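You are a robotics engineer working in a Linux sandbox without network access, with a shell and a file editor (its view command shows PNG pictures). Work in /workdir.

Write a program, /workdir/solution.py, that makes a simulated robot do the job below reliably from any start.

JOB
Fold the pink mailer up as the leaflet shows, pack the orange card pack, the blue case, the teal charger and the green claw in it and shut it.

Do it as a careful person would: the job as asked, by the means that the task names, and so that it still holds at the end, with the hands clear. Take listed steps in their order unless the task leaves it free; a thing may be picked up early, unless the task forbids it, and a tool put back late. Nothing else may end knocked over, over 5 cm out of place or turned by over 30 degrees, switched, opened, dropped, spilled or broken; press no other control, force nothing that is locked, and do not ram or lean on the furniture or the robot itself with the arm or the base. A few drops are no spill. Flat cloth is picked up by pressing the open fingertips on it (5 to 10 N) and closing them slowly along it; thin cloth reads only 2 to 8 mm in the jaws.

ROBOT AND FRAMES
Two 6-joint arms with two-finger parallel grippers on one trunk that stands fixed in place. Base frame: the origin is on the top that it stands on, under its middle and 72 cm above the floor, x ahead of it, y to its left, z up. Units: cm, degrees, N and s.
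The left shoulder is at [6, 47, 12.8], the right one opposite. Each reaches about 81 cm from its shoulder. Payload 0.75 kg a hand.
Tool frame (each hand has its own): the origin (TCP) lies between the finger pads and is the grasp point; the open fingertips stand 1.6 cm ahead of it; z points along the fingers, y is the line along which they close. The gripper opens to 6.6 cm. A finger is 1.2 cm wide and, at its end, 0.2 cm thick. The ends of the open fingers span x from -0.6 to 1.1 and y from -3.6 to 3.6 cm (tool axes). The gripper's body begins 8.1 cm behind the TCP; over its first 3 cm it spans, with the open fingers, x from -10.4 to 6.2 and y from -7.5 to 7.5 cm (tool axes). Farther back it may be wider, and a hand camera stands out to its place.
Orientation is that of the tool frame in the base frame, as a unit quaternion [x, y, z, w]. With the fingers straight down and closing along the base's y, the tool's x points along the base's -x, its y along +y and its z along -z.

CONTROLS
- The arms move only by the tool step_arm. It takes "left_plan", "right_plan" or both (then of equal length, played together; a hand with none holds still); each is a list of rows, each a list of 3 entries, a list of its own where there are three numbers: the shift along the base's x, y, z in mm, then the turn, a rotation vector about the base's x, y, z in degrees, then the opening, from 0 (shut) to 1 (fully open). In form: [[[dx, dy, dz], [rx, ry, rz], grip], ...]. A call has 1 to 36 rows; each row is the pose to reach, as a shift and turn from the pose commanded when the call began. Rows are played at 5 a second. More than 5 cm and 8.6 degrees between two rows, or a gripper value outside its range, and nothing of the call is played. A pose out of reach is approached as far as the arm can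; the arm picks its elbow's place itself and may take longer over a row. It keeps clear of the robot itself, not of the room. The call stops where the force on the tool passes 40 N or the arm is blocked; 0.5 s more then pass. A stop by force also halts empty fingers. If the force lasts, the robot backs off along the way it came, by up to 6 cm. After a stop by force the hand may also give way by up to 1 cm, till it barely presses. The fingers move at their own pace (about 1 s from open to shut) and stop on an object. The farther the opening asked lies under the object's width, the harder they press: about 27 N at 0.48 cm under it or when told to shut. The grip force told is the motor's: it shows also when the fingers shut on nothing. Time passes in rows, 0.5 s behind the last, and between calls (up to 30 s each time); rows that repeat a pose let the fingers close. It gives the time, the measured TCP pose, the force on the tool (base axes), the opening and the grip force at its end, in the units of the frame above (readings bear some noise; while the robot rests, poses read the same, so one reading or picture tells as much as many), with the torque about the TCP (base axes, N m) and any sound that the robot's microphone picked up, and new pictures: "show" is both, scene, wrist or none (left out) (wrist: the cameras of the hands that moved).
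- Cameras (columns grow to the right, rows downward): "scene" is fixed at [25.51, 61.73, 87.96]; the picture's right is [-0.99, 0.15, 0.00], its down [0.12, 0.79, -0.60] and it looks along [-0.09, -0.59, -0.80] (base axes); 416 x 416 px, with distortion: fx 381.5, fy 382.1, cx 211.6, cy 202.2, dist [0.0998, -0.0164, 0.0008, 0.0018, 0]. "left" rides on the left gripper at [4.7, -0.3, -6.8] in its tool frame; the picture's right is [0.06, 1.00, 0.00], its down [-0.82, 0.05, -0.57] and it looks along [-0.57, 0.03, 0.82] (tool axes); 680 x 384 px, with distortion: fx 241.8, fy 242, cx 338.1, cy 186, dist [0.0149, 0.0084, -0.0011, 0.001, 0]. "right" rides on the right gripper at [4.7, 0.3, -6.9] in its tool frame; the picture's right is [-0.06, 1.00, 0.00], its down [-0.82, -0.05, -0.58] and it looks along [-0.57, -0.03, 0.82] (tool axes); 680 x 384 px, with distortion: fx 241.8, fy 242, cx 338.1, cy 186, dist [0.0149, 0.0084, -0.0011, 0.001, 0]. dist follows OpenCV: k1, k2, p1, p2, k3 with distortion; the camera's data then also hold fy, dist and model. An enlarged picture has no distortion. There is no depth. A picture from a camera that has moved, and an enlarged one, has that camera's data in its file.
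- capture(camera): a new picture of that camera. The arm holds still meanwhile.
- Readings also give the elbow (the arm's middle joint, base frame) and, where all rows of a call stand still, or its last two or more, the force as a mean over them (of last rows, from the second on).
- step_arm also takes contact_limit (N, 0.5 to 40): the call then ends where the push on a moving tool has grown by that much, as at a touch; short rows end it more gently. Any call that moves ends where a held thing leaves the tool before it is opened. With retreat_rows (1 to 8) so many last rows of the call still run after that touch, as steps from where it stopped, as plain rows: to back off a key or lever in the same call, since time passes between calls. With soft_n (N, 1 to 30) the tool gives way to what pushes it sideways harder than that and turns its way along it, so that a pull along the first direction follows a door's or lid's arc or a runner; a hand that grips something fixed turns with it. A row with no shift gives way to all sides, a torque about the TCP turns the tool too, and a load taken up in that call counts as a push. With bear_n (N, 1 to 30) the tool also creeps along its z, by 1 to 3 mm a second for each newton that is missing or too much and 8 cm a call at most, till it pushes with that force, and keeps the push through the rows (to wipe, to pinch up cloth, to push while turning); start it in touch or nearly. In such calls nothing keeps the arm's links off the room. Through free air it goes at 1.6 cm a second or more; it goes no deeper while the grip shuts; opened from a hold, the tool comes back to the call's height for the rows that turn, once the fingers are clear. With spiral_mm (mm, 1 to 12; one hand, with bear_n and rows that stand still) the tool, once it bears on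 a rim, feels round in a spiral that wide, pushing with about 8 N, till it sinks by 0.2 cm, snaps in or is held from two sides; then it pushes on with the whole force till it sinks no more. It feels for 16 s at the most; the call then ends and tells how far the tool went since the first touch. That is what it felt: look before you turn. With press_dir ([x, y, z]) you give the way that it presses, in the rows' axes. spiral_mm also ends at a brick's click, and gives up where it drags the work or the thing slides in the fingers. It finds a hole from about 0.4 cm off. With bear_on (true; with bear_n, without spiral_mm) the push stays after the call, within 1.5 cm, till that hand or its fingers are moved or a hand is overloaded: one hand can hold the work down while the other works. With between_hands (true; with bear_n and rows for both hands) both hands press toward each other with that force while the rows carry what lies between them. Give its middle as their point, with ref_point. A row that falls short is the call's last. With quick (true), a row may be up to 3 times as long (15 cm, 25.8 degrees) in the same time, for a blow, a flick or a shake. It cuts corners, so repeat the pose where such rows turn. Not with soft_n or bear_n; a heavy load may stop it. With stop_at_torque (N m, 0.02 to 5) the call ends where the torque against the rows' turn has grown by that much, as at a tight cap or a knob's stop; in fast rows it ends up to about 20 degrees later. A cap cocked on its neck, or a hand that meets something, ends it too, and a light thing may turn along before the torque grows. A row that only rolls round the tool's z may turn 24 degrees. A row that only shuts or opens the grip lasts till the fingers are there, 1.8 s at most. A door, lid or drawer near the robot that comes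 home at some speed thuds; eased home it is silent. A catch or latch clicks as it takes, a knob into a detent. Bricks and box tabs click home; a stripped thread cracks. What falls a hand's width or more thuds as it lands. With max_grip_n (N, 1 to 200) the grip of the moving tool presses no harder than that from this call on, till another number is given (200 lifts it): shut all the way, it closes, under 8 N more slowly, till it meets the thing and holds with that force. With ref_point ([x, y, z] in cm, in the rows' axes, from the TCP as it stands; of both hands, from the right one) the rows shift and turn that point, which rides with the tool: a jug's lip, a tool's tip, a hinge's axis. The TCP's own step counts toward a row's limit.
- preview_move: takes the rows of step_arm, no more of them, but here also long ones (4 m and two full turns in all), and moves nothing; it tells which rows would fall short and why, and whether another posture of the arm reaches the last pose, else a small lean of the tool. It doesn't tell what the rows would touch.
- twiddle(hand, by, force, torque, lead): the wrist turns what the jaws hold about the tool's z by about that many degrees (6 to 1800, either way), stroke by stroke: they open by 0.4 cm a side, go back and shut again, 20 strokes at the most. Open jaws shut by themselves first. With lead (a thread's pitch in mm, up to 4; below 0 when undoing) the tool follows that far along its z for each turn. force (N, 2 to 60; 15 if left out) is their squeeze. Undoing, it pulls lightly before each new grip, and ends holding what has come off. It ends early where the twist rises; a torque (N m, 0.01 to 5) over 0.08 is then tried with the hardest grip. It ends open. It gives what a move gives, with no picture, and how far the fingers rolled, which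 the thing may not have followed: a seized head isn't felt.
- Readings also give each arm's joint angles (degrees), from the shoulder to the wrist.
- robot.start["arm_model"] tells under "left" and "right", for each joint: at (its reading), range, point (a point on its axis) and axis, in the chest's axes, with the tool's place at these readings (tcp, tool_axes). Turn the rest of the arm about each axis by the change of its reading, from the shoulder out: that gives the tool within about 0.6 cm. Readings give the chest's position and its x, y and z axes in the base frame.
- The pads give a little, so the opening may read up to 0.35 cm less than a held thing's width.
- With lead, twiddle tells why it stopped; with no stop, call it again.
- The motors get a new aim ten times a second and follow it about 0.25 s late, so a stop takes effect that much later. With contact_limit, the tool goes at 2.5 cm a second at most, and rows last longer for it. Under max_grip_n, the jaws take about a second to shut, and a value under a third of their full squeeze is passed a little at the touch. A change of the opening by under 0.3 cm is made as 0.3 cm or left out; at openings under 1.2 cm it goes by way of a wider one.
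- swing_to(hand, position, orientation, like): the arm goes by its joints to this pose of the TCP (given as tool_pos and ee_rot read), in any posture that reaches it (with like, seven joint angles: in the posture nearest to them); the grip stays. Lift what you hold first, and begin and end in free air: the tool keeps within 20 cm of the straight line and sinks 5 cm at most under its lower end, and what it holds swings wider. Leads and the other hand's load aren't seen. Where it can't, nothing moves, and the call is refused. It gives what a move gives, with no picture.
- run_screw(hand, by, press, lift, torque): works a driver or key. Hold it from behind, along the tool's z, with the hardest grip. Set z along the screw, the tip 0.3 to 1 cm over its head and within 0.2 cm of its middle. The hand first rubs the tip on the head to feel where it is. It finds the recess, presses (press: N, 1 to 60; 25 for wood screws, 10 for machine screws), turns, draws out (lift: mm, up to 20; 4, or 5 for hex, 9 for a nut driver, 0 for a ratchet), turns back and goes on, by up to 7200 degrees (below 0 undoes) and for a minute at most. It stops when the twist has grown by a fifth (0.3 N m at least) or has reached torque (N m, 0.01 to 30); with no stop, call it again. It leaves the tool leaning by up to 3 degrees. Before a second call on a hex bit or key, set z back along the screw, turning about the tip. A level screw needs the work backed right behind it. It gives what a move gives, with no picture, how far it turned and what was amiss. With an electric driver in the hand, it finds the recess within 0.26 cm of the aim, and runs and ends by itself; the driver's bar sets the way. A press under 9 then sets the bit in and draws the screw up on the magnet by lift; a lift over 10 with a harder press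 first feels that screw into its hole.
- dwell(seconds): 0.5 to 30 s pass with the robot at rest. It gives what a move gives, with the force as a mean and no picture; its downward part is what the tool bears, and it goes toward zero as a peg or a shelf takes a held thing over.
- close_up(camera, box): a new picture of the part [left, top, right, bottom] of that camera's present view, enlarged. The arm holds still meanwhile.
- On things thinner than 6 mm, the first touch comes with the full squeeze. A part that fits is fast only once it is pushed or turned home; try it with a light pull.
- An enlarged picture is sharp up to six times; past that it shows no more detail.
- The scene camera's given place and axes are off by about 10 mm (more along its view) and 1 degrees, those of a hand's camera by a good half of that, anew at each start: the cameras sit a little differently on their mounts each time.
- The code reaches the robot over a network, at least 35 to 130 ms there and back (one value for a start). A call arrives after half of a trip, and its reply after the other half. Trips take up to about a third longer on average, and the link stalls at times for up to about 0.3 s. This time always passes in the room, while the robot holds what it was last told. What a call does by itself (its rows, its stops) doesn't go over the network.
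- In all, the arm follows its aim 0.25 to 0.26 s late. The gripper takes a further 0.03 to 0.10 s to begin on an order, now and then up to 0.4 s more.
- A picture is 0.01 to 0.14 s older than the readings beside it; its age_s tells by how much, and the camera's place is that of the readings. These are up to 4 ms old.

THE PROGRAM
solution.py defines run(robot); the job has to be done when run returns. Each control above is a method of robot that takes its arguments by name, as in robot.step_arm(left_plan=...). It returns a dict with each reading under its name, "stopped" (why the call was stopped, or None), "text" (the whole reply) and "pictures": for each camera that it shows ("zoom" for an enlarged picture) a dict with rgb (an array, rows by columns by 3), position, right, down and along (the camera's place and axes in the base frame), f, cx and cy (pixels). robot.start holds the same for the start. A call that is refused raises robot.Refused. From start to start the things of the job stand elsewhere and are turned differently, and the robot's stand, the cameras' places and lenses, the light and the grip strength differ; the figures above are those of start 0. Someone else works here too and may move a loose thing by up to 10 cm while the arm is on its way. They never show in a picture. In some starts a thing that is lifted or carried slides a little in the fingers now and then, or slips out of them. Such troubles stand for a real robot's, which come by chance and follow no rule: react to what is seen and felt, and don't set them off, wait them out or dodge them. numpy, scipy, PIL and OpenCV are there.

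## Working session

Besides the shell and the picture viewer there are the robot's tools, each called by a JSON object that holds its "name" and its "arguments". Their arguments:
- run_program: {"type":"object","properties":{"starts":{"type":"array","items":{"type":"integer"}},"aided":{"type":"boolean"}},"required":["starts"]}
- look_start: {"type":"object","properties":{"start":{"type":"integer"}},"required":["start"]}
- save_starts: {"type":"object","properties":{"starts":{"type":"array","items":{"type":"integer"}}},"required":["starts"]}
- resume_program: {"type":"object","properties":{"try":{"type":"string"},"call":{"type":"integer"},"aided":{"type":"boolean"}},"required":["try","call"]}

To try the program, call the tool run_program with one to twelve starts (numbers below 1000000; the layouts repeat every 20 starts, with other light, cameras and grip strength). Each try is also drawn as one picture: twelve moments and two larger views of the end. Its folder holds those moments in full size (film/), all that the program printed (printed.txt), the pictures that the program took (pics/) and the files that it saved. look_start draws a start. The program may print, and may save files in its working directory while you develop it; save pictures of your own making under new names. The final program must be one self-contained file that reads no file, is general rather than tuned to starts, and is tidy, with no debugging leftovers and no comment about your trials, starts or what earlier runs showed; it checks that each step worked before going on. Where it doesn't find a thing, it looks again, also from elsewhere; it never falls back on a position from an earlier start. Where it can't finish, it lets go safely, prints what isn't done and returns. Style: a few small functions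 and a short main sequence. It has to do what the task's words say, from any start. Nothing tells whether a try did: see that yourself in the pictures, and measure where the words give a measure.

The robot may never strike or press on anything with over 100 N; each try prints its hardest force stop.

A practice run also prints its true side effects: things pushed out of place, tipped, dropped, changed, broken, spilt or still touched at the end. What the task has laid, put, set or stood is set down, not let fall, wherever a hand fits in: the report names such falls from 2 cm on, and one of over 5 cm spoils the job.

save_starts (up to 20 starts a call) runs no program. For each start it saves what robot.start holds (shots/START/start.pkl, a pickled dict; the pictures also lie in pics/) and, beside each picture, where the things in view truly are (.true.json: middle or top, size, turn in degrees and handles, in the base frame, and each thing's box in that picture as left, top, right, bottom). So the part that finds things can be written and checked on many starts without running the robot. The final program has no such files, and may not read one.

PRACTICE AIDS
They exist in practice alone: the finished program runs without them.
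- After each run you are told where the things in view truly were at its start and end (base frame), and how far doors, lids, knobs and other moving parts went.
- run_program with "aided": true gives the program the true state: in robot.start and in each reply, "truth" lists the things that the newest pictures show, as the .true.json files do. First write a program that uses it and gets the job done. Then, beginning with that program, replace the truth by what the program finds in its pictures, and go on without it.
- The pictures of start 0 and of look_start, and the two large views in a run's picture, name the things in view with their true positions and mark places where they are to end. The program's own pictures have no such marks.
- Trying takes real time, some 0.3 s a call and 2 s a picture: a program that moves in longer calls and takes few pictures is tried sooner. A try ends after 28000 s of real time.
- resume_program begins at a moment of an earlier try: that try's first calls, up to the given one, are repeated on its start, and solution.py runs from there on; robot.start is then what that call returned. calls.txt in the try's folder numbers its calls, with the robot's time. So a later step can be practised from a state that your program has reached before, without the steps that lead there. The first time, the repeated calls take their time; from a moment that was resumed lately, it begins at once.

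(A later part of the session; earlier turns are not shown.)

```bash
cd /workdir && cat src/f_fold.py src/g_pack.py
```

```text
# ---------------------------------------------------------------- the folds

END = {name: float((panel.outline @ panel.outward[:2]).max()) for name, panel in PANELS.items()}
SETTING_TIME = 9        # seconds for which a crease is held; it then springs back to about 0.6 of that angle
CREASE_TORQUE = .9      # N cm for each cm of crease
SWINGS, ROLLS = (0, -20, 20), (0, -90, 90)


class Crease:
    """Polar coordinates round a panel's crease, at an offset along it. Angle 0 is the panel unfolded."""

    def __init__(self, shape, name, offset=0):
        panel = PANELS[name]
        R, shift = frame_of(shape, panel.parent)
        axis = abs(np.cross(panel.outward, Z))
        self.out, self.up = R @ panel.outward, R @ Z
        self.point = R @ (panel.crease + offset * axis) + shift
        self.length = END[name] - panel.crease @ panel.outward
        self.torque = CREASE_TORQUE * np.ptp(panel.outline @ axis[:2])
        self.edge = self.at(self.length, shape[name])

    def way(self, angle):
        return cos(angle) * self.out + sin(angle) * self.up

    def at(self, radius, angle):
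        """A point on the outside of the panel."""
        return self.point + radius * self.way(angle) + CARD / 2 * self.way(angle - 90)

    def polar(self, point):
        out, up = (point - self.point) @ self.out, (point - self.point) @ self.up
        return np.hypot(out, up), np.degrees(np.arctan2(up, out))

    def resistance(self, radius, angle):
        return self.torque / radius * self.way(angle + 90)

    def tool(self, angle, flip, swing=0):
        """Axes of a hand that comes from this angle; the finger `flip` is ahead of the other as the panel folds."""
        y, z = flip * self.way(angle + 90), -self.way(angle)
        return turn(swing * self.up) @ np.transpose([np.cross(y, z), y, z])


def finger(which, point, R, gap=OPEN, **how):
    """The pose that puts the end of one finger (1 or -1 along the tool's y) at the point."""
    return Pose(point - which * R[:, 1] * gap / 2, R, gap, **how)


def arc(*corners):
    """Small steps from one (radius, angle) to the next."""
    return [point for a, b in zip(corners, corners[1:]) for point in np.linspace(a, b, 2 + int(abs(a[1] - b[1]) / 14))[1:]]


def lift_edge(box, flap, root, offset, spots, push=11, ajar=28):
    """The lower finger butts the flat flap and lifts it by friction. It stays ajar, so the second time the finger goes under."""
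    flat, paths = flat_box(0, 0, 0), []
    near, far = Crease(flat, flap, offset), Crease(flat, root, offset)
    out, radius = near.out, far.polar(near.edge)[0]
    for flip, steep in product(FLIPS, (50, 60)):
        R = near.tool(steep, flip)
        corner = .18 * cos(steep) * Z

        def butt(depth, force):
            return ([finger(-flip, near.edge + 1.6 * out + 3 * Z, R), finger(-flip, near.edge + .7 * out + .7 * Z, R)]
                    + [finger(-flip, near.edge + corner + ahead * out, R, force=-down * Z - inward * out, step=CREEP)
                       for ahead, down, inward in ((.5, 4, 0), (0, 3, 5), (-depth, 1, force), (-depth, 1, force), (-depth, 1, force))])

        path = butt(.15, push)
        path += [finger(-flip, near.at(near.length - .15, a) + corner, R, step=.25,
                        force=near.resistance(6, a) * min(1, a / 14) - push * near.way(a)) for a in (4, 14, 28, ajar, ajar, ajar)]
        path += [finger(-flip, near.at(near.length + 1, ajar), R)] + butt(.8, 5)
        inside = .9 * radius - .6
        path += [finger(-flip, far.at(r, a) + corner, R, force=far.resistance(r, a))
                 for r, a in arc((radius - .8, 0), (inside, 100 / radius), (inside, 58))]
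        paths.append(path + [finger(-flip, far.at(radius + 2.5, 58 - 150 / radius), R)])
    return Work(paths, presses(*spots), [{flap: 30}, {root: 30}, {root: 60}])


def entry(crease, edge, overlap, R):
    """Poses that bring the shut fingers in behind a free edge, and the radius and angle at which they end."""
    radius, angle = crease.polar(edge)
    angle = max(angle - 200 / radius, 35 / radius)
    return [Pose(crease.at(radius + beyond, angle), R, 0) for beyond in (4, -overlap)], (radius - overlap, angle)


def fold_flap(box, flap, offset, spots, overfold):
    """Push a lifted flap over from behind."""
    crease, paths = Crease(shaped(box), flap, offset), []
    for roll, swing in product(ROLLS, (0, -25, 25, -50, 50)):
        def tool(angle):
            return pointing(bearing_of(-crease.out) + swing, np.interp(angle, [100, 130], [38, 25]) + abs(swing) / 5, roll)

        path, start = entry(crease, crease.edge, crease.length - 5, tool(0))
        path += [Pose(crease.at(r, a), tool(a), 0, crease.resistance(r, a)) for r, a in arc(start, (5, 128))]
        path += [Pose(crease.at(5, overfold), tool(overfold), 0, 6 * crease.resistance(5, overfold), CREEP, SETTING_TIME)]
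        paths.append(path + [Pose(crease.at(r, a), tool(a), 0) for r, a in ((5, 120), (5.5, 85), (9, 55))])
    return Work(paths, presses(*spots), [{flap: angle} for angle in (45, 90, 120, overfold)])


def pulling_up(box, side, angle, leans, force=0):
    """Paths on which a hand takes a back ear and turns the back wall up by it, bearing down with this force."""
    paths = []
    for lean, flip in product(leans, FLIPS):
        def grip(wall):
            shape = shaped(box, {'back': wall, 'back ear' + SIDE[side]: 90})
            return pinch(shape, 'back ear' + SIDE[side], (14 * side, 9.8), side * (angle - lean), flip)

        paths.append(grip(box['back']) + [grip(wall)[-1]._replace(force=-force * Z, step=SLOW) for wall in np.linspace(box['back'], angle, 6)])
    return paths


def raise_back(box):
    paths = []
    for path in pulling_up(box, 1, 82, (25, 40, 55)) + pulling_up(box, -1, 82, (25, 40, 55)):
        half = path[-3]
        paths.append(path + [path[-1]._replace(pause=SETTING_TIME), half, half._replace(gap=4), Pose(half.tip - 6 * half.R[:, 2], half.R, 4)])
    return Work(paths, presses((-6, -1), (6, -1)), [{'back': angle} for angle in range(10, 81, 14)])


def bearing_down(path, force=HOLD_FORCE):
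    return path + [path[-1]._replace(force=-force * Z)]


def holding_back(box, side):
    return pulling_up(box, side, 90, (15, 28, 40), 10)


def sweeps(crease, start, overfold, tilts):
    """Paths on which the shut fingers sweep a panel round its upright crease."""
    paths, radius = [], crease.length - 1.4
    for tilt, roll in product(tilts, ROLLS):
        def pose(r, angle, **how):
            R = pointing(bearing_of(-crease.way(np.clip(angle - 40, -25, 40))), tilt, roll)
            return Pose(crease.at(r, angle) + .3 * crease.way(angle - 90), R, 0, **how)

        path = [pose(radius + 4.5, start - 28), pose(radius, start - 28)]
        path += [pose(r, a, force=crease.resistance(r, a)) for r, a in arc((radius, start - 28), (radius, overfold - 12))]
        path += [pose(radius, overfold, force=6 * crease.way(overfold + 90), step=SLOW, pause=SETTING_TIME)]
        paths.append(path + [pose(radius, 115), pose(radius, 80), pose(radius + 3, 45)])
    return paths


def holding_front(box, offsets, angle):
    """Holds on the front wall that bring it to this angle."""
    return [pinch(shaped(box), 'front', (x, -10.3), slant, flip) + pinch(shaped(box, {'front': angle}), 'front', (x, -10.3), slant, flip)[-1:]
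            for x, slant, flip in product(offsets, (0, -20, 20, -40, 40), FLIPS)]


def fold_front_ear(box, side, overfold):
    name = 'front ear' + SIDE[side]
    crease = Crease(shaped(box, {'front': 89}), name, -9.6)
    return Work(sweeps(crease, box[name], overfold, (25, 42)), [bearing_down(hold) for hold in holding_front(box, [-5.5 * side], 90)],
                [{name: angle} for angle in (45, 90, 120, overfold)])


def roll_side(box, side):
    """The leading finger stands the side up and rolls its inner wall over the ears while the other comes to lie
    outside the outer wall. The two squeeze the tabs into their slots and then press them home from above."""
    outer, top, inner = (name + SIDE[side] for name in ('outer', 'top', 'inner'))
    shape, paths, bend = shaped(box), [], box[top] + box[inner]
    foot, head = Crease(shape, outer, -1), Crease(shaped(box, {outer: 91}), top, -1)
    for flip, lean in product(FLIPS, (0, 12, 24)):
        def pose(angle):
            slant = np.interp(angle, [90, 140], [-38, 0])
            point = head.at(4, angle) + head.length * head.way(min(angle, 90))
            gap = ((point - head.point) @ head.up + np.interp(angle, [60, 120], [1.4, CARD])) / cos(slant)
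            return finger(flip, point, turn(-side * lean * head.up) @ head.tool(slant, flip), min(gap, OPEN),
                          force=head.resistance(5, angle) * (angle < 150), step=SLOW)

        path, start = entry(foot, Crease(shape, inner, -1).edge, 1.7, pose(0).R)
        path += [Pose(foot.at(r, a), pose(0).R, 0) for r, a in arc(start, foot.polar(head.at(5, bend)))]
        path += [pose(angle) for angle in np.r_[np.arange(bend + 10, 175, 10), 180]]
        last, rim = path[-1], head.at(.6, 90)
        path += [last._replace(gap=.4)] * 4 + [last._replace(gap=2.5), Pose(rim + Z, last.R, 2.5), Pose(rim + Z, last.R, 0)]
        path += [Pose(rim, last.R, 0, step=SLOW)] + [Pose(rim, last.R, 0, -force * Z) for force in (4, 8, 12, 12, 12, 0)]
        paths.append(path + [Pose(rim - 4 * last.R[:, 2], last.R, 0)])
    stages = [{outer: 60}, {outer: 90}, {outer: 90, top: 50}] + [{outer: 90, top: 90, inner: angle} for angle in (0, 45, 90)]
    if box['inner' + SIDE[-side]] > 80:
        return Work(paths, presses((-3 * side, 0), (-5.5 * side, 0)), stages)
    return Work(paths, holding_back(box, -side), stages, {'back': 91})


def fold_wing(box, side, overfold):
    name = 'wing' + SIDE[side]
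    holds = [bearing_down(pinch(shaped(box), 'tuck', (7 * side, 28), slant * side, flip), 4) for slant, flip in product((0, 20, 40), FLIPS)]
    return Work(sweeps(Crease(shaped(box), name, 21), box[name], overfold, (42, 58, 74)), holds, [{name: angle} for angle in (45, 90, 120, overfold)])


def backstops(box):
    """Holds with the open fingers behind the back wall."""
    spot = Crease(shaped(box), 'back').at(5, box['back'])
    return [[Pose(spot + (away + .6 * cos(tilt)) * Y, pointing(-90, tilt, roll), OPEN, step=SLOW) for away in (3, 0)]
            for tilt, roll in product((35, 48, 60), (0, 180))]


def fold_tuck(box, overfold):
    """Take the tuck and turn it. It is left well short of square: its spring will keep the lid shut."""
    paths = []
    for slant, flip in product((0, -20, 20), FLIPS):
        def grip(angle):
            return pinch(shaped(box, {'tuck': angle}), 'tuck', (0, 28.3), slant, flip)

        path = grip(box['tuck']) + [grip(angle)[-1] for angle in np.linspace(box['tuck'], overfold, 8)]
        path += [path[-1]._replace(pause=SETTING_TIME)] + [grip(share * overfold)[-1] for share in (.85, .7, .57)]
        paths.append(path + grip(.57 * overfold)[1::-1])
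    return Work(paths, backstops(box), [{'tuck': 50}, {'tuck': overfold}])


def shut_lid(box):
    """One finger bends the tuck in and steers it behind the front wall; then the other presses the lid down."""
    def stage(rise, tuck):
        return {'lid': 180 - box['back'] - rise, 'tuck': tuck}

    def spots(rise, tuck):
        crease = Crease(shaped(box, stage(rise, tuck)), 'tuck')
        return crease.at(3.7, tuck), crease.at(-3, 0)

    rise, paths = 180 - box['back'] - box['lid'], []
    corners = [(rise, box['tuck']), (min(rise, 61), 88), (44, 112), (30, 111), (19, 106)]
    way = [step for a, b in zip(corners, corners[1:]) for step in np.linspace(a, b, 4)[:-1]] + corners[-1:]
    for flip, lean in product(FLIPS, (0, -20, 20)):
        def steer(on_tuck, on_lid):
            _, ahead, up = on_lid - on_tuck
            R = pointing(90, max(0, np.degrees(np.arctan2(up, ahead))), 90 * flip) @ turn(lean * Y)
            return finger(-flip, on_tuck, R, np.hypot(ahead, up), force=3 * unit([0, WALL_Y, WALL_Y] - on_lid), step=SLOW)

        path = [steer(*spots(*step)) for step in way]
        R = pointing(90, 10, 90 * flip) @ turn(lean * Y)
        path += [finger(flip, spots(r, 90)[1], R, force=-3 * Z, step=SLOW) for r in (18, 12, 6, 0)]
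        path += [finger(flip, spots(-1.5, 90)[1], R, force=-9 * Z, pause=SETTING_TIME), finger(flip, spots(0, 90)[1] + 6 * Z, R, step=SLOW)]
        paths.append([Pose(path[0].tip + 3 * Z, *path[0][1:3]), path[0]._replace(force=0 * Z)] + path[1:])
    return Work(paths, backstops(box), [stage(*step) for step in way[::2]] + [stage(0, 85)])


# ---------------------------------------------------------------- the things

# Size, hue and its tolerance; then, in the mailer's frame: where it is set down, how far along x it is
# then pushed (fingers cannot go down close to a wall), and how high above its foot the fingertips are.
Thing = namedtuple('Thing', 'size hue spread spot push grip')
THINGS = {'orange card pack': Thing((8.5, 5.2, 2), 28, 12, (-4.1, .3), -1.9, .45),
          'blue case': Thing((10.5, 3.9, 2), 218, 14, (4.7, .3), 1.95, .45),
          'teal charger': Thing((4, 3.4, 2.2), 174, 18, (-.2, .3), -1.5, .55),
          'green claw': Thing((8, 3.7, 3.5), 130, 23, (2.35, .3), 0, 2)}
BOARD = .6


def coloured(view, name):
    hue, saturation, value = view.hsv
    return (abs(hue - THINGS[name].hue) < THINGS[name].spread) & (saturation > .36) & (value > 24)


def spot_board(views):
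    """The place of the dark board that the things lie on, or None."""
    def shape(points):
        beyond = np.maximum(abs(points[..., 0]) - 16, abs(points[..., 1]) - 8)
        return np.select([beyond < -2, beyond < 0, beyond < 1.5], [.3, 1, -1.3])

    grid, maps = table_grid((-15, -60), (70, 60), .5, BOARD), []
    for view in views:
        pixels, value = view.pixels(grid), view.hsv[2]
        white = np.percentile(sample(value, pixels)[view.shows(pixels)], 85) if view.shows(pixels).any() else 1
        thing = np.any([coloured(view, name) for name in THINGS], 0)
        score = np.select([thing, view.is_pink | (value > .62 * white), value > .22 * white], [2, -1, 1])
        maps.append(sample(score, pixels))
    place, worth = best_match(np.sum(maps, 0) / (np.count_nonzero(maps, 0) + .3), grid, shape, 20, range(0, 180, 2))
    return place if worth > .5 else None


def spot_thing(cell, views, name):
    """The rough place of a thing on the table, or None."""
    grid = table_grid((-10, -60), (70, 60), .5, 2)
    votes = sum(cv2.blur(sample(coloured(view, name), view.pixels(grid)), (7, 7)) for view in views)
    votes = (votes - cv2.blur(votes, (31, 31))) * (cell.inland(grid) > 1) * (distance(as_balls(grid.reshape(-1, 3), 0), BEHIND) > 0).reshape(votes.shape)
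    best = (votes / (1 + np.linalg.norm(grid - cell.board * [1, 1, 0], axis=-1) / 40)).argmax()
    return grid.reshape(-1, 3)[best] if votes.flat[best] > .4 else None


def fit_thing(view, name, near, foot):
    """The place (x, y, yaw) at which a block of the thing's size, its foot at this height, fills the thing's outline; or None."""
    def errors(place):
        return (view.pixels(corners @ turn(place[2] * Z).T + [*place[:2], foot]) @ directions).max(0) - extent

    corners = np.array(list(product((-.5, .5), (-.5, .5), (0, 1)))) * THINGS[name].size
    directions = np.array([cos(np.arange(0, 360, 10)), sin(np.arange(0, 360, 10))])
    mask = cv2.morphologyEx(np.uint8(coloured(view, name)), cv2.MORPH_OPEN, np.ones((3, 3)))
    scale = view.focal[0] / max((near - view.place[0]) @ view.place[1][:, 2], 1)
    pixels = np.argwhere(mask)[:, ::-1]
    pixels = pixels[np.linalg.norm(pixels - view.pixels(near), axis=1) < 10 * scale]
    if len(pixels) < 4 * scale ** 2:
        return None
    extent = (pixels @ directions).max(0)
    fits = [least_squares(errors, [*near[:2], yaw], loss='soft_l1', f_scale=.2 * scale, x_scale=[1, 1, 15]) for yaw in range(10, 180, 45)]
    return min(fits, key=lambda fit: fit.cost).x


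def ground(cell, place):
    """The height of what a thing at this place lies on."""
    def within(middle, half):
        return (abs(((place - middle) @ turn(middle[2] * Z))[:2]) < half).all()

    return BOARD if within(cell.board, (16, 8)) else CARD if within(place_of(cell.box), (OUTER_X, WALL_Y)) else 0


def see_thing(cell, view, name):
    near = spot_thing(cell, [view], name)
    return None if near is None else fit_thing(view, name, near, ground(cell, near))


def find_thing(cell, name):
    """Look for a thing on the board, then around the mailer, from several sides."""
    for attempt, place in product(range(3), (cell.board, place_of(cell.box))):
        target = place * [1, 1, 0]
        hand = min(HANDS, key=lambda hand: np.linalg.norm(target - SHOULDER[hand]))
        cell.park(OTHER[hand])
        watch(cell, hand, target, attempt=attempt)
        if (found := see_thing(cell, cell.picture(hand), name)) is not None:
            return found
    raise Failed(f'the {name} is nowhere to be seen')


def setting_down(name, R):
    """Set the thing down in the mailer and push it aside with the shut fingers."""
    (_, width, height), _, _, spot, push, grip = THINGS[name]
    tip, held, loose = np.array([*spot, CARD + grip]), width - 1.5, width + .8
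    path = [Pose(tip + 9 * Z, R, held), Pose(tip + 2 * Z, R, held), Pose(tip, R, held, step=SLOW), Pose(tip, R, held, -2 * Z)]
    path += [Pose(tip, R, loose)] * 4 + [Pose(tip + (height + .8) * Z, R, loose, step=SLOW)]
    if push:
        tip = np.array([spot[0] - np.sign(push) * (width / 2 + .65), spot[1], CARD + height - 1.2])
        R = pointing(bearing_of(R[:, 1]) - 90, 0)
        back, ahead = tip - .6 * np.sign(push) * X, tip + push * X
        path += [Pose(back + 2.4 * Z, R, 0)] * 2 + [Pose(point, R, 0, step=.35) for point in (back, ahead, ahead, tip)]
    return path + [Pose(tip + 9 * Z, R, path[-1].gap)]


def picking_up(cell, hand, name, place, R):
    """The easier of two paths that pick a thing up so that it can be set down with the tool axes R, and its strain."""
    width, tip = THINGS[name].size[1], (ground(cell, place) + THINGS[name].grip) * Z
    wide, held = min(OPEN, width + 2.2), width - 1.5
    path = [Pose(tip + 9 * Z, R, OPEN), Pose(tip + 3 * Z, R, wide), Pose(tip, R, wide, step=SLOW), Pose(tip, R, wide)]
    path += [Pose(tip, R, held)] * 4 + [Pose(tip + 3 * Z, R, held, step=SLOW)]
    places = place + [[0, 0, 90], [0, 0, -90]]
    costs = strain(cell, hand, path, places)
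    return [at_place(places[costs.argmin()], pose) for pose in path], costs.min()


def pick_up(cell, hand, name, place, R):
    """Hover over the thing until it is seen where it was expected, then take it."""
    for looks in range(5):
        path, cost = picking_up(cell, hand, name, place, R)
        now = cell.arms.aimed(hand)
        if cost == np.inf:
            break
        if looks and np.linalg.norm(path[0].tip - now.tip) < 1.5 and np.linalg.norm(turn_of(path[0].R @ now.R.T)) < 15:
            stroke(cell, hand, path)
            if cell.arms.pose(hand).gap > path[-1].gap + .4:
                return
            break
        cell.travel(hand, path[0])
        if (place := see_thing(cell, cell.picture(hand), name)) is None:
            break
    raise Failed(f'the {name} could not be picked up')


def pack(cell, name):
    place = find_thing(cell, name)
    tools = [pointing(bearing, tilt) for bearing in (-90, 90) for tilt in (0, 10, -10, 20, -20)]
    costs = {hand: np.array([picking_up(cell, hand, name, place, R)[1] + 3 * (1 + R[2, 2]) for R in tools]) for hand in HANDS}
    hand = min(HANDS, key=lambda hand: costs[hand].min())
    if costs[hand].min() == np.inf:
        raise Failed(f'the {name} is out of reach')
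    plan = arrange(cell, Work([setting_down(name, R) for R, cost in zip(tools, costs[hand]) if cost < costs[hand].min() + .4], hands=[hand]))
    cell.park(OTHER[hand])
    pick_up(cell, hand, name, place, plan.path[0].R)
    path, lifted = on_box(cell, plan.path), cell.arms.aimed(hand)
    cell.arms.follow(hand, [lifted._replace(tip=lifted.tip + 4 * Z)])
    cell.travel(hand, path[0], load=True)
    stroke(cell, hand, path[1:])
    look(cell)
```

```bash
cd /workdir && cat dev.py steps.py e7.py e4.py go.sh build.py lib.py cl.sh ev.sh t1.py pl.py
```

```text
# ======== development harness (not in the final program)
import pickle, base64, sys, time, traceback
np.set_printoptions(precision=2, suppress=True, linewidth=200)
class Spy:
    def __init__(s, robot, n=0):
        s.r=robot; s.start=robot.start; s.Refused=robot.Refused; s.log=[]; s.n=n; s.tag=''; s.cell=None; s.marks={}
        s.truth={t['name']:t for t in robot.start.get('truth',[])}
        s.log.append(s.strip('start',robot.start))
    def strip(s,name,r):
        e={k:v for k,v in r.items() if k!='pictures'}
        e.update(call=name,n=s.n,tag=s.tag,pictures={c:{k:v for k,v in p.items() if k!='rgb'} for c,p in (r.get('pictures') or {}).items()})
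        if s.cell:
            e['aim']={h:tuple(s.cell.arms.aim[h]) for h in HANDS}; e['offset']=dict(s.cell.arms.offset); e['box']=dict(s.cell.box or {}); e['mounts']=dict(s.cell.mounts)
        return e
    def __getattr__(s,name):
        def call(**kw):
            r=getattr(s.r,name)(**kw); s.n+=1
            for t in r.get('truth',[]): s.truth[t['name']]=t
            s.log.append(s.strip(name,r)); return r
        return call
TRUE={'front':'front wall','back':'back wall','lid':'lid','tuck':'tuck flap'}
for _n,_s in(('+','right'),('-','left')):
    TRUE.update({'outer'+_n:_s+' outer wall','top'+_n:_s+' wall top','inner'+_n:_s+' inner wall','front ear'+_n:_s+' front ear','back ear'+_n:_s+' back ear','wing'+_n:_s+' lid wing'})
def true_box(truth,box=None):
    m=truth['pink mailer']; b=dict(box or flat_box(0,0,0),x=m['centre'][0],y=m['centre'][1],yaw=m['yaw'])
    if box: b['yaw']+=180*round((box['yaw']-b['yaw'])/180)
    b.update({k:truth['pink mailer '+v]['now'] for k,v in TRUE.items() if 'pink mailer '+v in truth}); return b
def tag(cell,t): cell.robot.tag=t
def mark(cell,name):
    a={k:v for k,v in vars(cell.arms).items() if k not in('robot','reading')}; a['aim']={h:tuple(v) for h,v in a['aim'].items()}
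    a['reading']={k:v for k,v in cell.arms.reading.items() if k not in('pictures','truth','text')}
    c={k:v for k,v in vars(cell).items() if k not in('robot','arms','scene')}
    cell.robot.marks[name]=pickle.dumps(dict(n=cell.robot.n,arms=a,cell=c,scene=cell.robot.scene_meta,truth=cell.robot.truth))
def run(robot):
    st=pickle.loads(base64.b64decode(STATE)) if STATE else None
    spy=Spy(robot,st['n'] if st else 0)
    try:
        if st:
            cell=Cell.__new__(Cell); cell.arms=Arms.__new__(Arms); vars(cell).update(st['cell']); vars(cell.arms).update(st['arms'])
            cell.arms.aim={h:Posture(*v) for h,v in cell.arms.aim.items()}; cell.robot=cell.arms.robot=spy; spy.scene_meta=st['scene']
            cell.scene=View(dict(st['scene'],rgb=np.zeros((416,416,3))),'scene',cell.arms); spy.truth={**st['truth'],**spy.truth}
        else:
            spy.scene_meta=spy.log[0]['pictures']['scene']; cell=Cell(spy)
        spy.cell=cell
        main(cell)
    except Exception as e:
        print(' < '.join(f'{f.name}:{f.lineno}' for f in traceback.extract_tb(e.__traceback__)[::-1][:5]),repr(e)[:300])
    finally:
        pickle.dump(spy.log,open('log.pkl','wb')); pickle.dump(spy.marks,open('marks.pkl','wb'))
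def true_board(truth):
    b=truth['small work board'];d=np.array(truth['teal charger']['centre'])-truth['orange card pack']['centre'];yaw=b['yaw']-90
    return b['centre'][0],b['centre'][1],yaw+(180 if d@turn(yaw*Z)[:,0]<0 else 0)
def aided_look(cell,*a,**k):
    def update():
        t=true_box(cell.robot.truth,cell.box)
        if not globals().get('SIM'): t['x']+=cell.gauge[1][0];t['y']+=cell.gauge[1][1]
        cell.box=t
    update()
    if not globals().get('SIM'): cell.close_up(box_balls(cell.box)[:,:3]);update()
    for h in sorted(HANDS,key=lambda h:cell.arms.aimed(h).tip[2]): watch(cell,h,place_of(cell.box)*[1,1,0]+3*Z)
    if not globals().get('SIM'):
        for h in HANDS: cell.picture(h)
    update()
def set_gauge(cell):
    t=true_box(cell.robot.truth,cell.box);cell.gauge=0,np.array([cell.box['x']-t['x'],cell.box['y']-t['y'],0])
def fine_stroke(every):
    def stroke(cell,hand,path):
        t=cell.robot.tag;tag(cell,cell.robot.op+' '+hand[0])
        for i in range(0,len(path),every): cell.arms.follow(hand,path[i:i+every])
        tag(cell,t)
    return stroke
def angles(cell):
    b=true_box(cell.robot.truth,cell.box)
    old=vars(cell.robot).get('old',{});cell.robot.old=b
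    return ' '.join(f"{k}:{v:.0f}" for k,v in b.items() if abs(v-old.get(k,0))>1.5)
def do(cell,name,f,*a):
    cell.robot.op=name
    if not hasattr(cell,'board'): cell.set_board(*true_board(cell.robot.truth))
    pack(cell,f) if f in THINGS else perform(cell,f(cell.box,*a));mark(cell,name);print(cell.robot.n,name,'>',items(cell) if f in THINGS else angles(cell))
def items(cell):
    T=cell.robot.truth;b=true_box(T,cell.box);R=turn(b['yaw']*Z)
    return ' | '.join(n[0]+' %.1f %.1f %.1f %d t%d'%(*((np.array(T[n]['centre'])-[b['x'],b['y'],0])@R),(T[n]['yaw']-b['yaw'])%180,T[n]['tilt']) for n in THINGS)
_choose=choose
def choose(cell,work,r):
    t=time.time();p=_choose(cell,work,r)
    if globals().get('SIM'): print('   plan',p.place,p.worker,[i for i,q in enumerate(work.paths) if q is p.path],'hold',p.hold and (p.hold[-1].tip[:2],p.hold[-1].R[:,2]),'%.1fs'%(time.time()-t))
    return p
def peek(cell,*names):
    if globals().get('SIM'): return
    i=[list(PANELS).index(n) for n in names];k=np.isin(FACE_PANEL,i)
    return cell.close_up(placed(frames(cell.box),FACE[k],FACE_PANEL[k]))
def begin(cell):
    if globals().get('SIM'):
        cell.box=true_box(cell.robot.truth);cell.set_board(*true_board(cell.robot.truth));cell.park(RIGHT,LEFT)
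    elif not hasattr(cell,'gauge'):
        set_gauge(cell);cell.set_board(*true_board(cell.robot.truth))
STEPS=[('lf',lambda b:lift_edge(b,'front','front',2.5,[(2.5,-1),(2.5,2)],12),dict(front=25)),('F',lambda b:fold_flap(b,'front',2.5,[(2.5,2),(-3,2),(7,2)],150),dict(front=88))]
for s,n in (1,'+'),(-1,'-'):
    STEPS+=[('lb'+n,lambda b,n=n,s=s:lift_edge(b,'back ear'+n,'back ear'+n,9.2,[(-3*s,9.2),(2*s,9.2)],9),{'back ear'+n:25}),
            ('be'+n,lambda b,n=n,s=s:fold_flap(b,'back ear'+n,9.2,[(-3*s,9.2),(-5*s,1),(-5*s,17)],150),{'back ear'+n:88})]
STEPS+=[('B',raise_back,dict(back=37))]
for s,n in (1,'+'),(-1,'-'): STEPS+=[('fe'+n,lambda b,s=s:fold_front_ear(b,s,147),{'front ear'+n:88})]
for s,n in (1,'+'),(-1,'-'):
    STEPS+=[('l'+n,lambda b,n=n,s=s:lift_edge(b,'inner'+n,'outer'+n,0,[(0,0),(-4*s,0)],11,42),{'outer'+n:16,'inner'+n:6}),('R'+n,lambda b,s=s:roll_side(b,s),{'outer'+n:90,'top'+n:90,'inner'+n:90,'back':86})]
STEPS+=[('p'+n[0],n,{}) for n in THINGS]
for s,n in (1,'+'),(-1,'-'): STEPS+=[('w'+n,lambda b,s=s:fold_wing(b,s,150),{'wing'+n:90})]
STEPS+=[('T',lambda b:fold_tuck(b,108),dict(tuck=60)),('C',shut_lid,dict(lid=95,tuck=84))]
FROM,TO,EVERY='R+','R-',2
look=aided_look;stroke=fine_stroke(globals().get('EVERY',4))
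def start(cell):
    if cell.box: return
    cell.set_board(*true_board(cell.robot.truth));cell.park(RIGHT,LEFT)
    cell.box=spot_blank([cell.picture('scene')]);calibrate(cell);set_gauge(cell);mark(cell,'cal')
    print(cell.robot.n,'cal',place_of(cell.box),angles(cell))
def main(cell):
    start(cell)
    n=[s[0] for s in STEPS]
    for name,f,res in STEPS[n.index(FROM):n.index(TO)+1]: do(cell,name,f)
look=aided_look;stroke=fine_stroke(4)
def main(cell):
    begin(cell)
    for name,f,res in STEPS[FROM:TO]: do(cell,name,f)
_n=[s[0] for s in STEPS]
FROM=_n.index(sys.argv[3]) if len(sys.argv)>3 else 0
TO=_n.index(sys.argv[4])+1 if len(sys.argv)>4 else 99
if FROM:
    BOX=flat_box(*eval(sys.argv[5])) if len(sys.argv)>5 else flat_box(24,0,90)
    for s in STEPS[:FROM]: BOX.update(s[2])
    BOX['packed']=FROM>_n.index('pg')
#!/bin/bash
# go.sh FROM TO [run.start mark] ; env EVERY
(echo "FROM,TO,EVERY='$1','$2',${EVERY:-4}"; cat /workdir/e9.py) > /workdir/e7.py; cd /workdir; python3 build.py e7.py $3 $4
"""python3 build.py [exp.py [run.start mark]]  -> solution.py (no args: final program)"""
import sys,glob,pickle,base64
src=''.join(open(f).read() for f in sorted(glob.glob('/workdir/src/*.py')))
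def rundir(a):
    if a=='-': return sorted(glob.glob('/workdir/runs/*'))[-1]
    n,*s=a.split('.');return sorted(glob.glob(f'/workdir/runs/{int(n):03d}_*'+(f'start{s[0]}' if s else '')))[0]
if __name__=='__main__':
    if len(sys.argv)>1:
        st=''
        if len(sys.argv)>2:
            d=rundir(sys.argv[2]);b=pickle.load(open(d+'/marks.pkl','rb'))[sys.argv[3]];st=base64.b64encode(b).decode();print(d,'call',pickle.loads(b)['n'])
        src+=open('dev.py').read()+open('steps.py').read()+f'\nSTATE={st!r}\n'+open(sys.argv[1]).read()
    open('solution.py','w').write(src);compile(src,'solution.py','exec')
"""offline access to the program's functions and to runs"""
import build,glob,json
_src=build.src+open('/workdir/dev.py').read();open('/tmp/_lib_src.py','w').write(_src)
exec(compile(_src,'/tmp/_lib_src.py','exec'))
from build import rundir
def loadlog(a): return pickle.load(open(rundir(a)+'/log.pkl','rb'))
def loadviews(a,only=None):
    d=rundir(a);arms=Arms.__new__(Arms);out=[]
    L=loadlog(a);files=sorted(f for f in glob.glob(d+'/pics/*.png') if '/000_' not in f);k=len(files)-sum(len(e['pictures']) for e in L[1:]);truth={}
    for e in L:
        if 'left_tool_pos' in e: arms.reading=e
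        for t in e.get('truth',[]): truth[t['name']]=t
        if e['call']=='start': continue
        for c,p in e['pictures'].items():
            f=files[k];k+=1;assert f.endswith(c+'.png'),(f,c)
            if only is not None and e['n'] not in only: continue
            v=View(dict(p,rgb=cv2.imread(f)[...,::-1]),'scene' if c=='zoom' else c,arms);v.e=e;v.file=f;v.truth=dict(truth);v.reading=arms.reading
            v.place=v.true_place(e['mounts'][v.camera],e['offset'].get(v.camera));out.append(v)
    return out
def overlay(v,box,scale=1,gain=1):
    im=np.clip(v.rgb[...,::-1]*gain,0,255).astype('u1');im=cv2.resize(im,None,fx=scale,fy=scale,interpolation=cv2.INTER_AREA if scale<1 else cv2.INTER_CUBIC)
    if box:
        for p in edges_in(v,frames(box),v.place)[2]: im[int((p[1]+.5)*scale),int((p[0]+.5)*scale)]=(0,255,0)
    return im
def tile(ims,cols,out='/workdir/v/a.png'):
    h=max(i.shape[0] for i in ims);rows=[np.hstack([np.pad(i,((0,h-i.shape[0]),(0,2),(0,0))) for i in ims[k:k+cols]]) for k in range(0,len(ims),cols)]
    w=max(r.shape[1] for r in rows);cv2.imwrite(out,np.vstack([np.pad(r,((0,2),(0,w-r.shape[1]),(0,0))) for r in rows]))
#!/bin/bash
sed 's/ fe+[89][0-9]//; s/ be+[89][0-9]//; s/ fe-[89][0-9]//; s/ be-[89][0-9]//; s/ [oti][+-]\(89\|90\|91\)//g; s/ fr\(8[6-9]\|9[01]\)//' | cut -c1-${1:-220}
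#!/bin/bash
python3 sh.py s ${3:-t}a $1 $2 | sed 's/sound//' | cut -c1-240 | awk '{k=$0; sub(/^[0-9]+ /,"",k); gsub(/:[0-9]+/,"",k); gsub(/[-0-9.]+/,"",k); if (k!=p) print; p=k}'
exec(open('pl.py').read());exec(open('steps.py').read())
for st in map(int,sys.argv[1:]):
    c=fake(st);o=f'{st}: {place_of(c.box).round()}'
    for name,f,res in [s for s in STEPS if s[2]]:
        try: p=choose(c,f(c.box),.4)
        except Failed: o+=f' {name}:FAIL';c.box.update(res);continue
        o+=f' {name}:{p.worker[0]}{strain(c,p.worker,p.path,p.place[None])[0]:.1f}'+('' if (p.place==place_of(c.box)).all() else '[%d %d %d]'%tuple(p.place))
        c.box.update(res);c.box.update(zip(('x','y','yaw'),p.place))
    print(o)
"""planning only: python3 pl.py starts steps"""
exec(open('/workdir/lib.py').read())
PRY=72,8,48
def fake(start):
    T={t['name']:t for c in('scene','left','right') for t in json.load(open(f'/workdir/shots/{start%20}/pics/000_{c}.true.json'))['things']}
    c=Cell.__new__(Cell);c.box=true_box(T);c.set_board(*true_board(T));c.T=T;return c
def why(cell,work):
    shapes=[shaped(cell.box)]+[shaped(cell.box,s) for s in work.stages];card=raised(*shapes)
    holds=[h for h in work.holds if distance(swept(h[-1:])[0,0 if h[0].gap==0 else 8:],card).min()>.5]
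    room=clear_places(cell,PLACES,shapes);P=PLACES[room>2];print('holds',len(holds),'of',len(work.holds),'places',len(P))
    for w in HANDS:
        for i,p in enumerate(work.paths):
            c=strain(cell,w,p,P);ap=distance(swept([h[-1] for h in holds]),np.vstack(swept(p))).min(1)
            print(w,i,np.isfinite(c).sum(),c.min().round(2),P[c.argmin()],'apart',(ap>1).sum())
def why(cell,work):
    shapes=[shaped(cell.box)]+[shaped(cell.box,s) for s in work.stages];card=raised(*shapes)
    holds=[h for h in work.holds if distance(swept(h[-1:])[0,0 if h[0].gap==0 else 8:],card).min()>.5]
    room=clear_places(cell,PLACES,shapes);P=PLACES[room>2];print('holds',len(holds),'of',len(work.holds))
    Ys=range(-180,180,20);row=lambda n,m:print('%-8s'%n,*['%4d'%(m&(P[:,2]==y)).sum() for y in Ys]);print(' '*8,*['%4d'%y for y in Ys]);row('places',P[:,0]>0)
    for w in HANDS:
        c=np.isfinite(np.min([strain(cell,w,p,P) for p in work.paths],0));h=np.isfinite(np.min([strain(cell,OTHER[w],p[::3],P) for p in holds],0));row(w,c);row(' hold',h);row(' both',c&h)
```

```bash
cd /workdir && EVERY=4 ./go.sh R+ C 31.10 l+
```

```text
/workdir/runs/031_start10 call 362
```

{"name": "resume_program", "arguments": {"try": "031_start10", "call": 362, "aided": true}}

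```text
start 10: the program ran to its end; ended at 943 s after 68 calls; force stops 0; side effects: odds mailer right back ear is still touched; odds mailer left side is still touched; odds mailer left inner is still touched; odds mailer right inner is still touched; picture: runs/034_start10/film.png
truly, at the start (base frame, cm): pink mailer middle [20.0, -2.3, 0.2], turned 107.0 degrees; orange card pack middle [7.5, 32.5, 1.6], turned 94.0 degrees; pink mailer inside top [19.6, -2.4, 0.3], turned 107.0 degrees; blue case middle [16.1, 32.9, 1.6], turned 84.0 degrees; teal charger middle [30.9, 32.7, 1.7], turned 170.0 degrees; green claw middle [23.5, 32.0, 2.4], turned 98.0 degrees; small work board middle [19.0, 32.5, 0.3], turned 90.0 degrees; pink mailer left inner wall middle [26.0, -22.3, 0.2], turned to 0.0 degrees (shut 90.0, open 0.0); pink mailer left wall top middle [25.0, -19.0, 0.2], turned to 0.0 degrees (shut 90.0, open 0.0); pink mailer right inner wall middle [13.9, 17.7, 0.2], turned to 0.0 degrees (shut 90.0, open 0.0); pink mailer left outer wall middle [24.0, -15.7, 0.2], turned to 0.0 degrees (shut 90.0, open 0.0); pink mailer right front ear middle [25.3, 13.4, 0.2], turned to -0.0 degrees (shut 90.0, open 0.0); pink mailer left front ear middle [33.1, -12.4, 0.2], turned to -0.0 degrees (shut 90.0, open 0.0); pink mailer right wall top middle [14.9, 14.4, 0.2], turned to 0.0 degrees (shut 90.0, open 0.0); pink mailer left back ear middle [14.6, -18.0, 0.2], turned to 0.0 degrees (shut 90.0, open 0.0); pink mailer right outer wall middle [15.9, 11.1, 0.2], turned to 0.0 degrees (shut 90.0, open 0.0)
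truly, at the end (base frame, cm): pink mailer middle [35.9, -7.4, 0.2], turned 102.0 degrees; orange card pack middle [7.5, 32.5, 1.6], turned 94.0 degrees; pink mailer inside top [35.5, -7.5, 0.3], turned 102.0 degrees; blue case middle [16.1, 32.9, 1.6], turned 84.0 degrees; teal charger middle [30.9, 32.7, 1.7], turned 170.0 degrees; green claw middle [23.5, 32.0, 2.4], turned 98.0 degrees; pink mailer right back ear middle [25.3, 1.1, 4.0], turned to 89.9 degrees (shut 90.0, open 0.0); pink mailer left inner wall middle [37.6, -15.7, 5.0], turned to 94.9 degrees (shut 90.0, open 0.0); pink mailer left wall top middle [38.2, -18.2, 6.7], turned to 39.6 degrees (shut 90.0, open 0.0); pink mailer left outer wall middle [38.2, -18.2, 3.3], turned to 86.4 degrees (shut 90.0, open 0.0); pink mailer left back ear middle [29.7, -19.6, 4.0], turned to 87.3 degrees (shut 90.0, open 0.0); pink mailer left front ear middle [41.7, -16.9, 3.3], turned to 89.3 degrees (shut 90.0, open 0.0); pink mailer right inner wall middle [33.2, 5.2, 5.7], turned to 46.7 degrees (shut 90.0, open 0.0); pink mailer right outer wall middle [33.1, 5.7, 2.0], turned to 35.1 degrees (shut 90.0, open 0.0); pink mailer right wall top middle [32.6, 8.1, 4.1], turned to 74.2 degrees (shut 90.0, open 0.0); pink mailer right lid wing middle [14.9, 0.5, 4.2], turned to 0.6 degrees (shut 90.0, open 0.0)
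truly, parts that move: pink mailer left inner wall turns from 90 (shut) to 0 (open) degrees: 0 at the start, 0 to 94.9 on the way, 94.9 at the end; pink mailer left wall top turns from 90 (shut) to 0 (open) degrees: 0 at the start, -0.1 to 59.4 on the way, 39.6 at the end; pink mailer right inner wall turns from 90 (shut) to 0 (open) degrees: 0 at the start, 0 to 83 on the way, 46.7 at the end; pink mailer left outer wall turns from 90 (shut) to 0 (open) degrees: 0 at the start, 0 to 90.4 on the way, 86.4 at the end; pink mailer right front ear turns from 90 (shut) to 0 (open) degrees: -0 at the start, -0 to 90 on the way, 88.7 at the end; pink mailer left front ear turns from 90 (shut) to 0 (open) degrees: -0 at the start, -0 to 90.1 on the way, 89.3 at the end; pink mailer right wall top turns from 90 (shut) to 0 (open) degrees: 0 at the start, 0 to 98.2 on the way, 74.2 at the end; pink mailer left back ear turns from 90 (shut) to 0 (open) degrees: 0 at the start, 0 to 94.4 on the way, 87.3 at the end
382 R+ > front:88 back:42 outer+:50 top+:54 inner+:42 front ear+:89 back ear+:88 front ear-:88 back ear-:90 x:23 y:-6 yaw:302
410 l- > outer-:14 top-:2 inner-:8 x:27 y:-24
play:341 < move:357 < follow:373 < stroke:1387 < perform:931 Failed('stopped in row 8 (right hand): the held thing left the tool; the commanded pose is now the measured one')
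```

```bash
cd /workdir && cat sh.py && python3 sh.py 34 lrta 362 384 | ./cl.sh 230
```

```text
"""python3 sh.py run what [from [to]]: l,r hands (true tip in box frame), t truth"""
exec(open('/workdir/lib.py').read())
def f(v,n=1): return ' '.join(f'%.{n}f'%x for x in v)
def short(n): return ''.join(w[0] for w in n.split())+(n[-1] if n[-1] in '+-' else n[1])
what=sys.argv[2];lo=int(sys.argv[3]) if len(sys.argv)>3 else 0;hi=int(sys.argv[4]) if len(sys.argv)>4 else 9999;truth={}
for e in (loadlog(sys.argv[1]) if sys.argv[1]!='s' else pickle.load(open('/workdir/sim/log.pkl','rb'))):
    now={t['name']:t for t in e.get('truth',[])};truth.update(now)
    if 'left_tool_pos' not in e or 'aim' not in e or not lo<=e['n']<=hi or (not e['tag'] and not e['stopped'] and 'a' not in what): continue
    b=true_box(truth,e['box']) if 'pink mailer' in truth and 'e' not in what else e['box'];Rb=turn(b['yaw']*Z);c=np.array([b['x'],b['y'],0]);o=''
    A=Arms.__new__(Arms);A.reading=e;A.offset=e['offset']
    for h in HANDS:
        if h[0] in what:
            p=A.pose(h);a=tip_of(h,e['aim'][h][0])[0]
            o+=f"|{h[0]} {f((p.tip-c)@Rb,2 if '2' in what else 1)} e {f((p.tip-a)@Rb,2 if '2' in what else 1)} F {f(np.array(e[h+'_wrist_force'])@Rb,0)} g{p.gap:.1f}"
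    if 't' in what:
        o+=' '+' '.join(f"{short(k)}{b[k]:.0f}" for k,v in TRUE.items() if 'pink mailer '+v in now and abs(b[k])>1.5)+f" M{f([b['x'],b['y']])} {b['yaw']:.0f}"+(f" tilt{truth['pink mailer']['tilt']}" if truth['pink mailer']['tilt'] else '')
    snd=[l for l in e.get('text','').split('\n') if 'click' in l or 'sound' in l or 'thud' in l]
    print(e['n'],e['tag'],(e['stopped'] or '')[:70],o,*snd)
363   |l -12.2 3.2 22.3 e -0.2 0.0 0.2 F 8 -3 2 g6.6|r 39.7 -14.8 23.5 e -0.0 0.1 0.1 F 2 1 -8 g6.6 ba44 be-73 M23.0 -5.6 303
364   |l -10.9 8.0 9.6 e -0.1 -0.0 0.0 F 2 -0 5 g4.0|r 39.8 -14.9 23.7 e 0.1 0.0 0.2 F -0 3 -5 g6.6 ba44 be-73 M23.0 -5.6 303
365   |l -10.8 2.9 3.1 e 0.0 -0.1 -0.2 F -10 6 8 g0.2|r 39.8 -14.9 23.8 e 0.2 0.0 0.4 F 2 4 -4 g6.6 ba90 M23.1 -5.6 303
366   |l -10.8 2.9 3.1 e 0.0 -0.1 -0.2 F -8 4 7 g0.2|r 27.7 -1.1 0.9 e 0.0 0.0 0.0 F 2 1 6 g0.0 ba90 i+6 M23.1 -5.6 303
367 R+ r  |l -10.8 2.9 3.1 e 0.0 -0.1 -0.2 F -7 3 8 g0.2|r 19.3 -1.1 7.4 e 0.1 0.0 -0.2 F -0 -1 -10 g0.0 ba90 o+39 t+5 i+11 M23.1 -5.6 303
368 R+ r  |l -10.7 3.0 3.1 e 0.0 -0.1 -0.2 F -5 4 8 g0.2|r 10.3 -0.9 11.3 e 0.2 0.2 -0.1 F 1 -1 -5 g0.0 o+86 t+6 i+12 M23.0 -5.6 303
369 R+ r  |l -10.6 3.0 3.0 e 0.0 -0.1 -0.2 F -1 1 9 g0.2|r 9.4 0.1 8.0 e -0.2 -0.0 -0.1 F 0 -2 6 g6.0 t+34 i+21 M22.7 -5.6 302
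370 R+ r  |l -10.7 2.8 3.0 e 0.0 -0.1 -0.3 F -0 1 11 g0.2|r 8.5 0.3 4.9 e -0.1 -0.0 -0.1 F 1 2 7 g6.6 t+74 i+21 M22.7 -5.6 301
371 R+ r  |l -10.7 2.8 3.0 e 0.0 -0.1 -0.3 F -1 1 10 g0.2|r 8.8 -0.3 3.8 e -0.0 0.0 0.0 F 5 -8 1 g4.4 o+88 t+98 i+32 M22.7 -5.6 301
372 R+ r  |l -10.7 2.8 3.0 e 0.0 -0.1 -0.3 F -2 2 9 g0.2|r 9.6 -0.2 2.9 e -0.4 0.2 0.4 F -4 0 13 g2.2 t+98 i+63 M22.7 -5.6 301
373 R+ r  |l -10.7 3.0 3.0 e 0.0 -0.2 -0.3 F -1 1 10 g0.2|r 9.8 -0.4 3.0 e -0.6 0.3 0.6 F -9 6 3 g1.8 t+84 i+83 M22.7 -5.6 302
374 R+ r  |l -10.8 2.8 3.0 e 0.0 -0.2 -0.3 F -1 1 9 g0.2|r 9.9 -0.8 7.6 e -0.0 -0.0 0.1 F -0 0 -8 g0.0 o+61 t+60 i+45 M22.9 -5.6 302
375 R+ r  |l -10.8 2.8 3.0 e 0.0 -0.2 -0.3 F -0 0 10 g0.2|r 9.8 -0.8 6.8 e -0.1 0.0 0.3 F -5 9 20 g0.0 o+57 t+66 i+51 M22.9 -5.6 302
376 R+ r  |l -10.7 2.8 3.0 e 0.0 -0.2 -0.3 F -1 -0 9 g0.2|r 9.8 -2.3 10.1 e -0.1 0.1 -0.1 F 0 1 -9 g0.0 o+50 t+54 i+42 M22.9 -5.6 302
377   |l -10.7 0.4 8.7 e 0.0 -0.1 0.1 F 0 1 -6 g4.0|r 9.7 -2.0 10.3 e -0.2 0.1 0.1 F -1 3 -7 g0.0 o+50 t+54 i+42 M22.6 -5.8 302
379   |l -8.4 -3.0 24.2 e 0.0 0.0 0.2 F 0 -1 -7 g6.6|r 9.6 -2.0 10.4 e -0.2 0.1 0.2 F -4 5 -2 g0.0 ba42 o+50 t+54 i+42 M22.6 -5.8 302
380   |l -8.4 -3.0 24.5 e 0.0 0.1 0.5 F 3 -1 -4 g6.6|r 11.2 -3.9 22.1 e -0.0 0.1 -0.1 F -0 1 -8 g6.6 o+50 t+54 i+42 M22.6 -5.8 302
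383   |l -39.6 36.1 23.4 e 0.1 0.0 -0.0 F 4 7 6 g6.6|r 11.2 -3.8 22.4 e -0.0 0.1 0.2 F -2 2 -5 g6.6 ba42 o+50 t+54 i+42 M22.6 -5.8 302
384   |l -39.8 36.1 23.4 e -0.0 -0.0 -0.1 F 4 6 4 g6.6|r 40.1 -13.7 23.4 e 0.1 0.1 -0.0 F 6 9 5 g6.6 o+50 t+54 i+42 M22.6 -5.8 302
```

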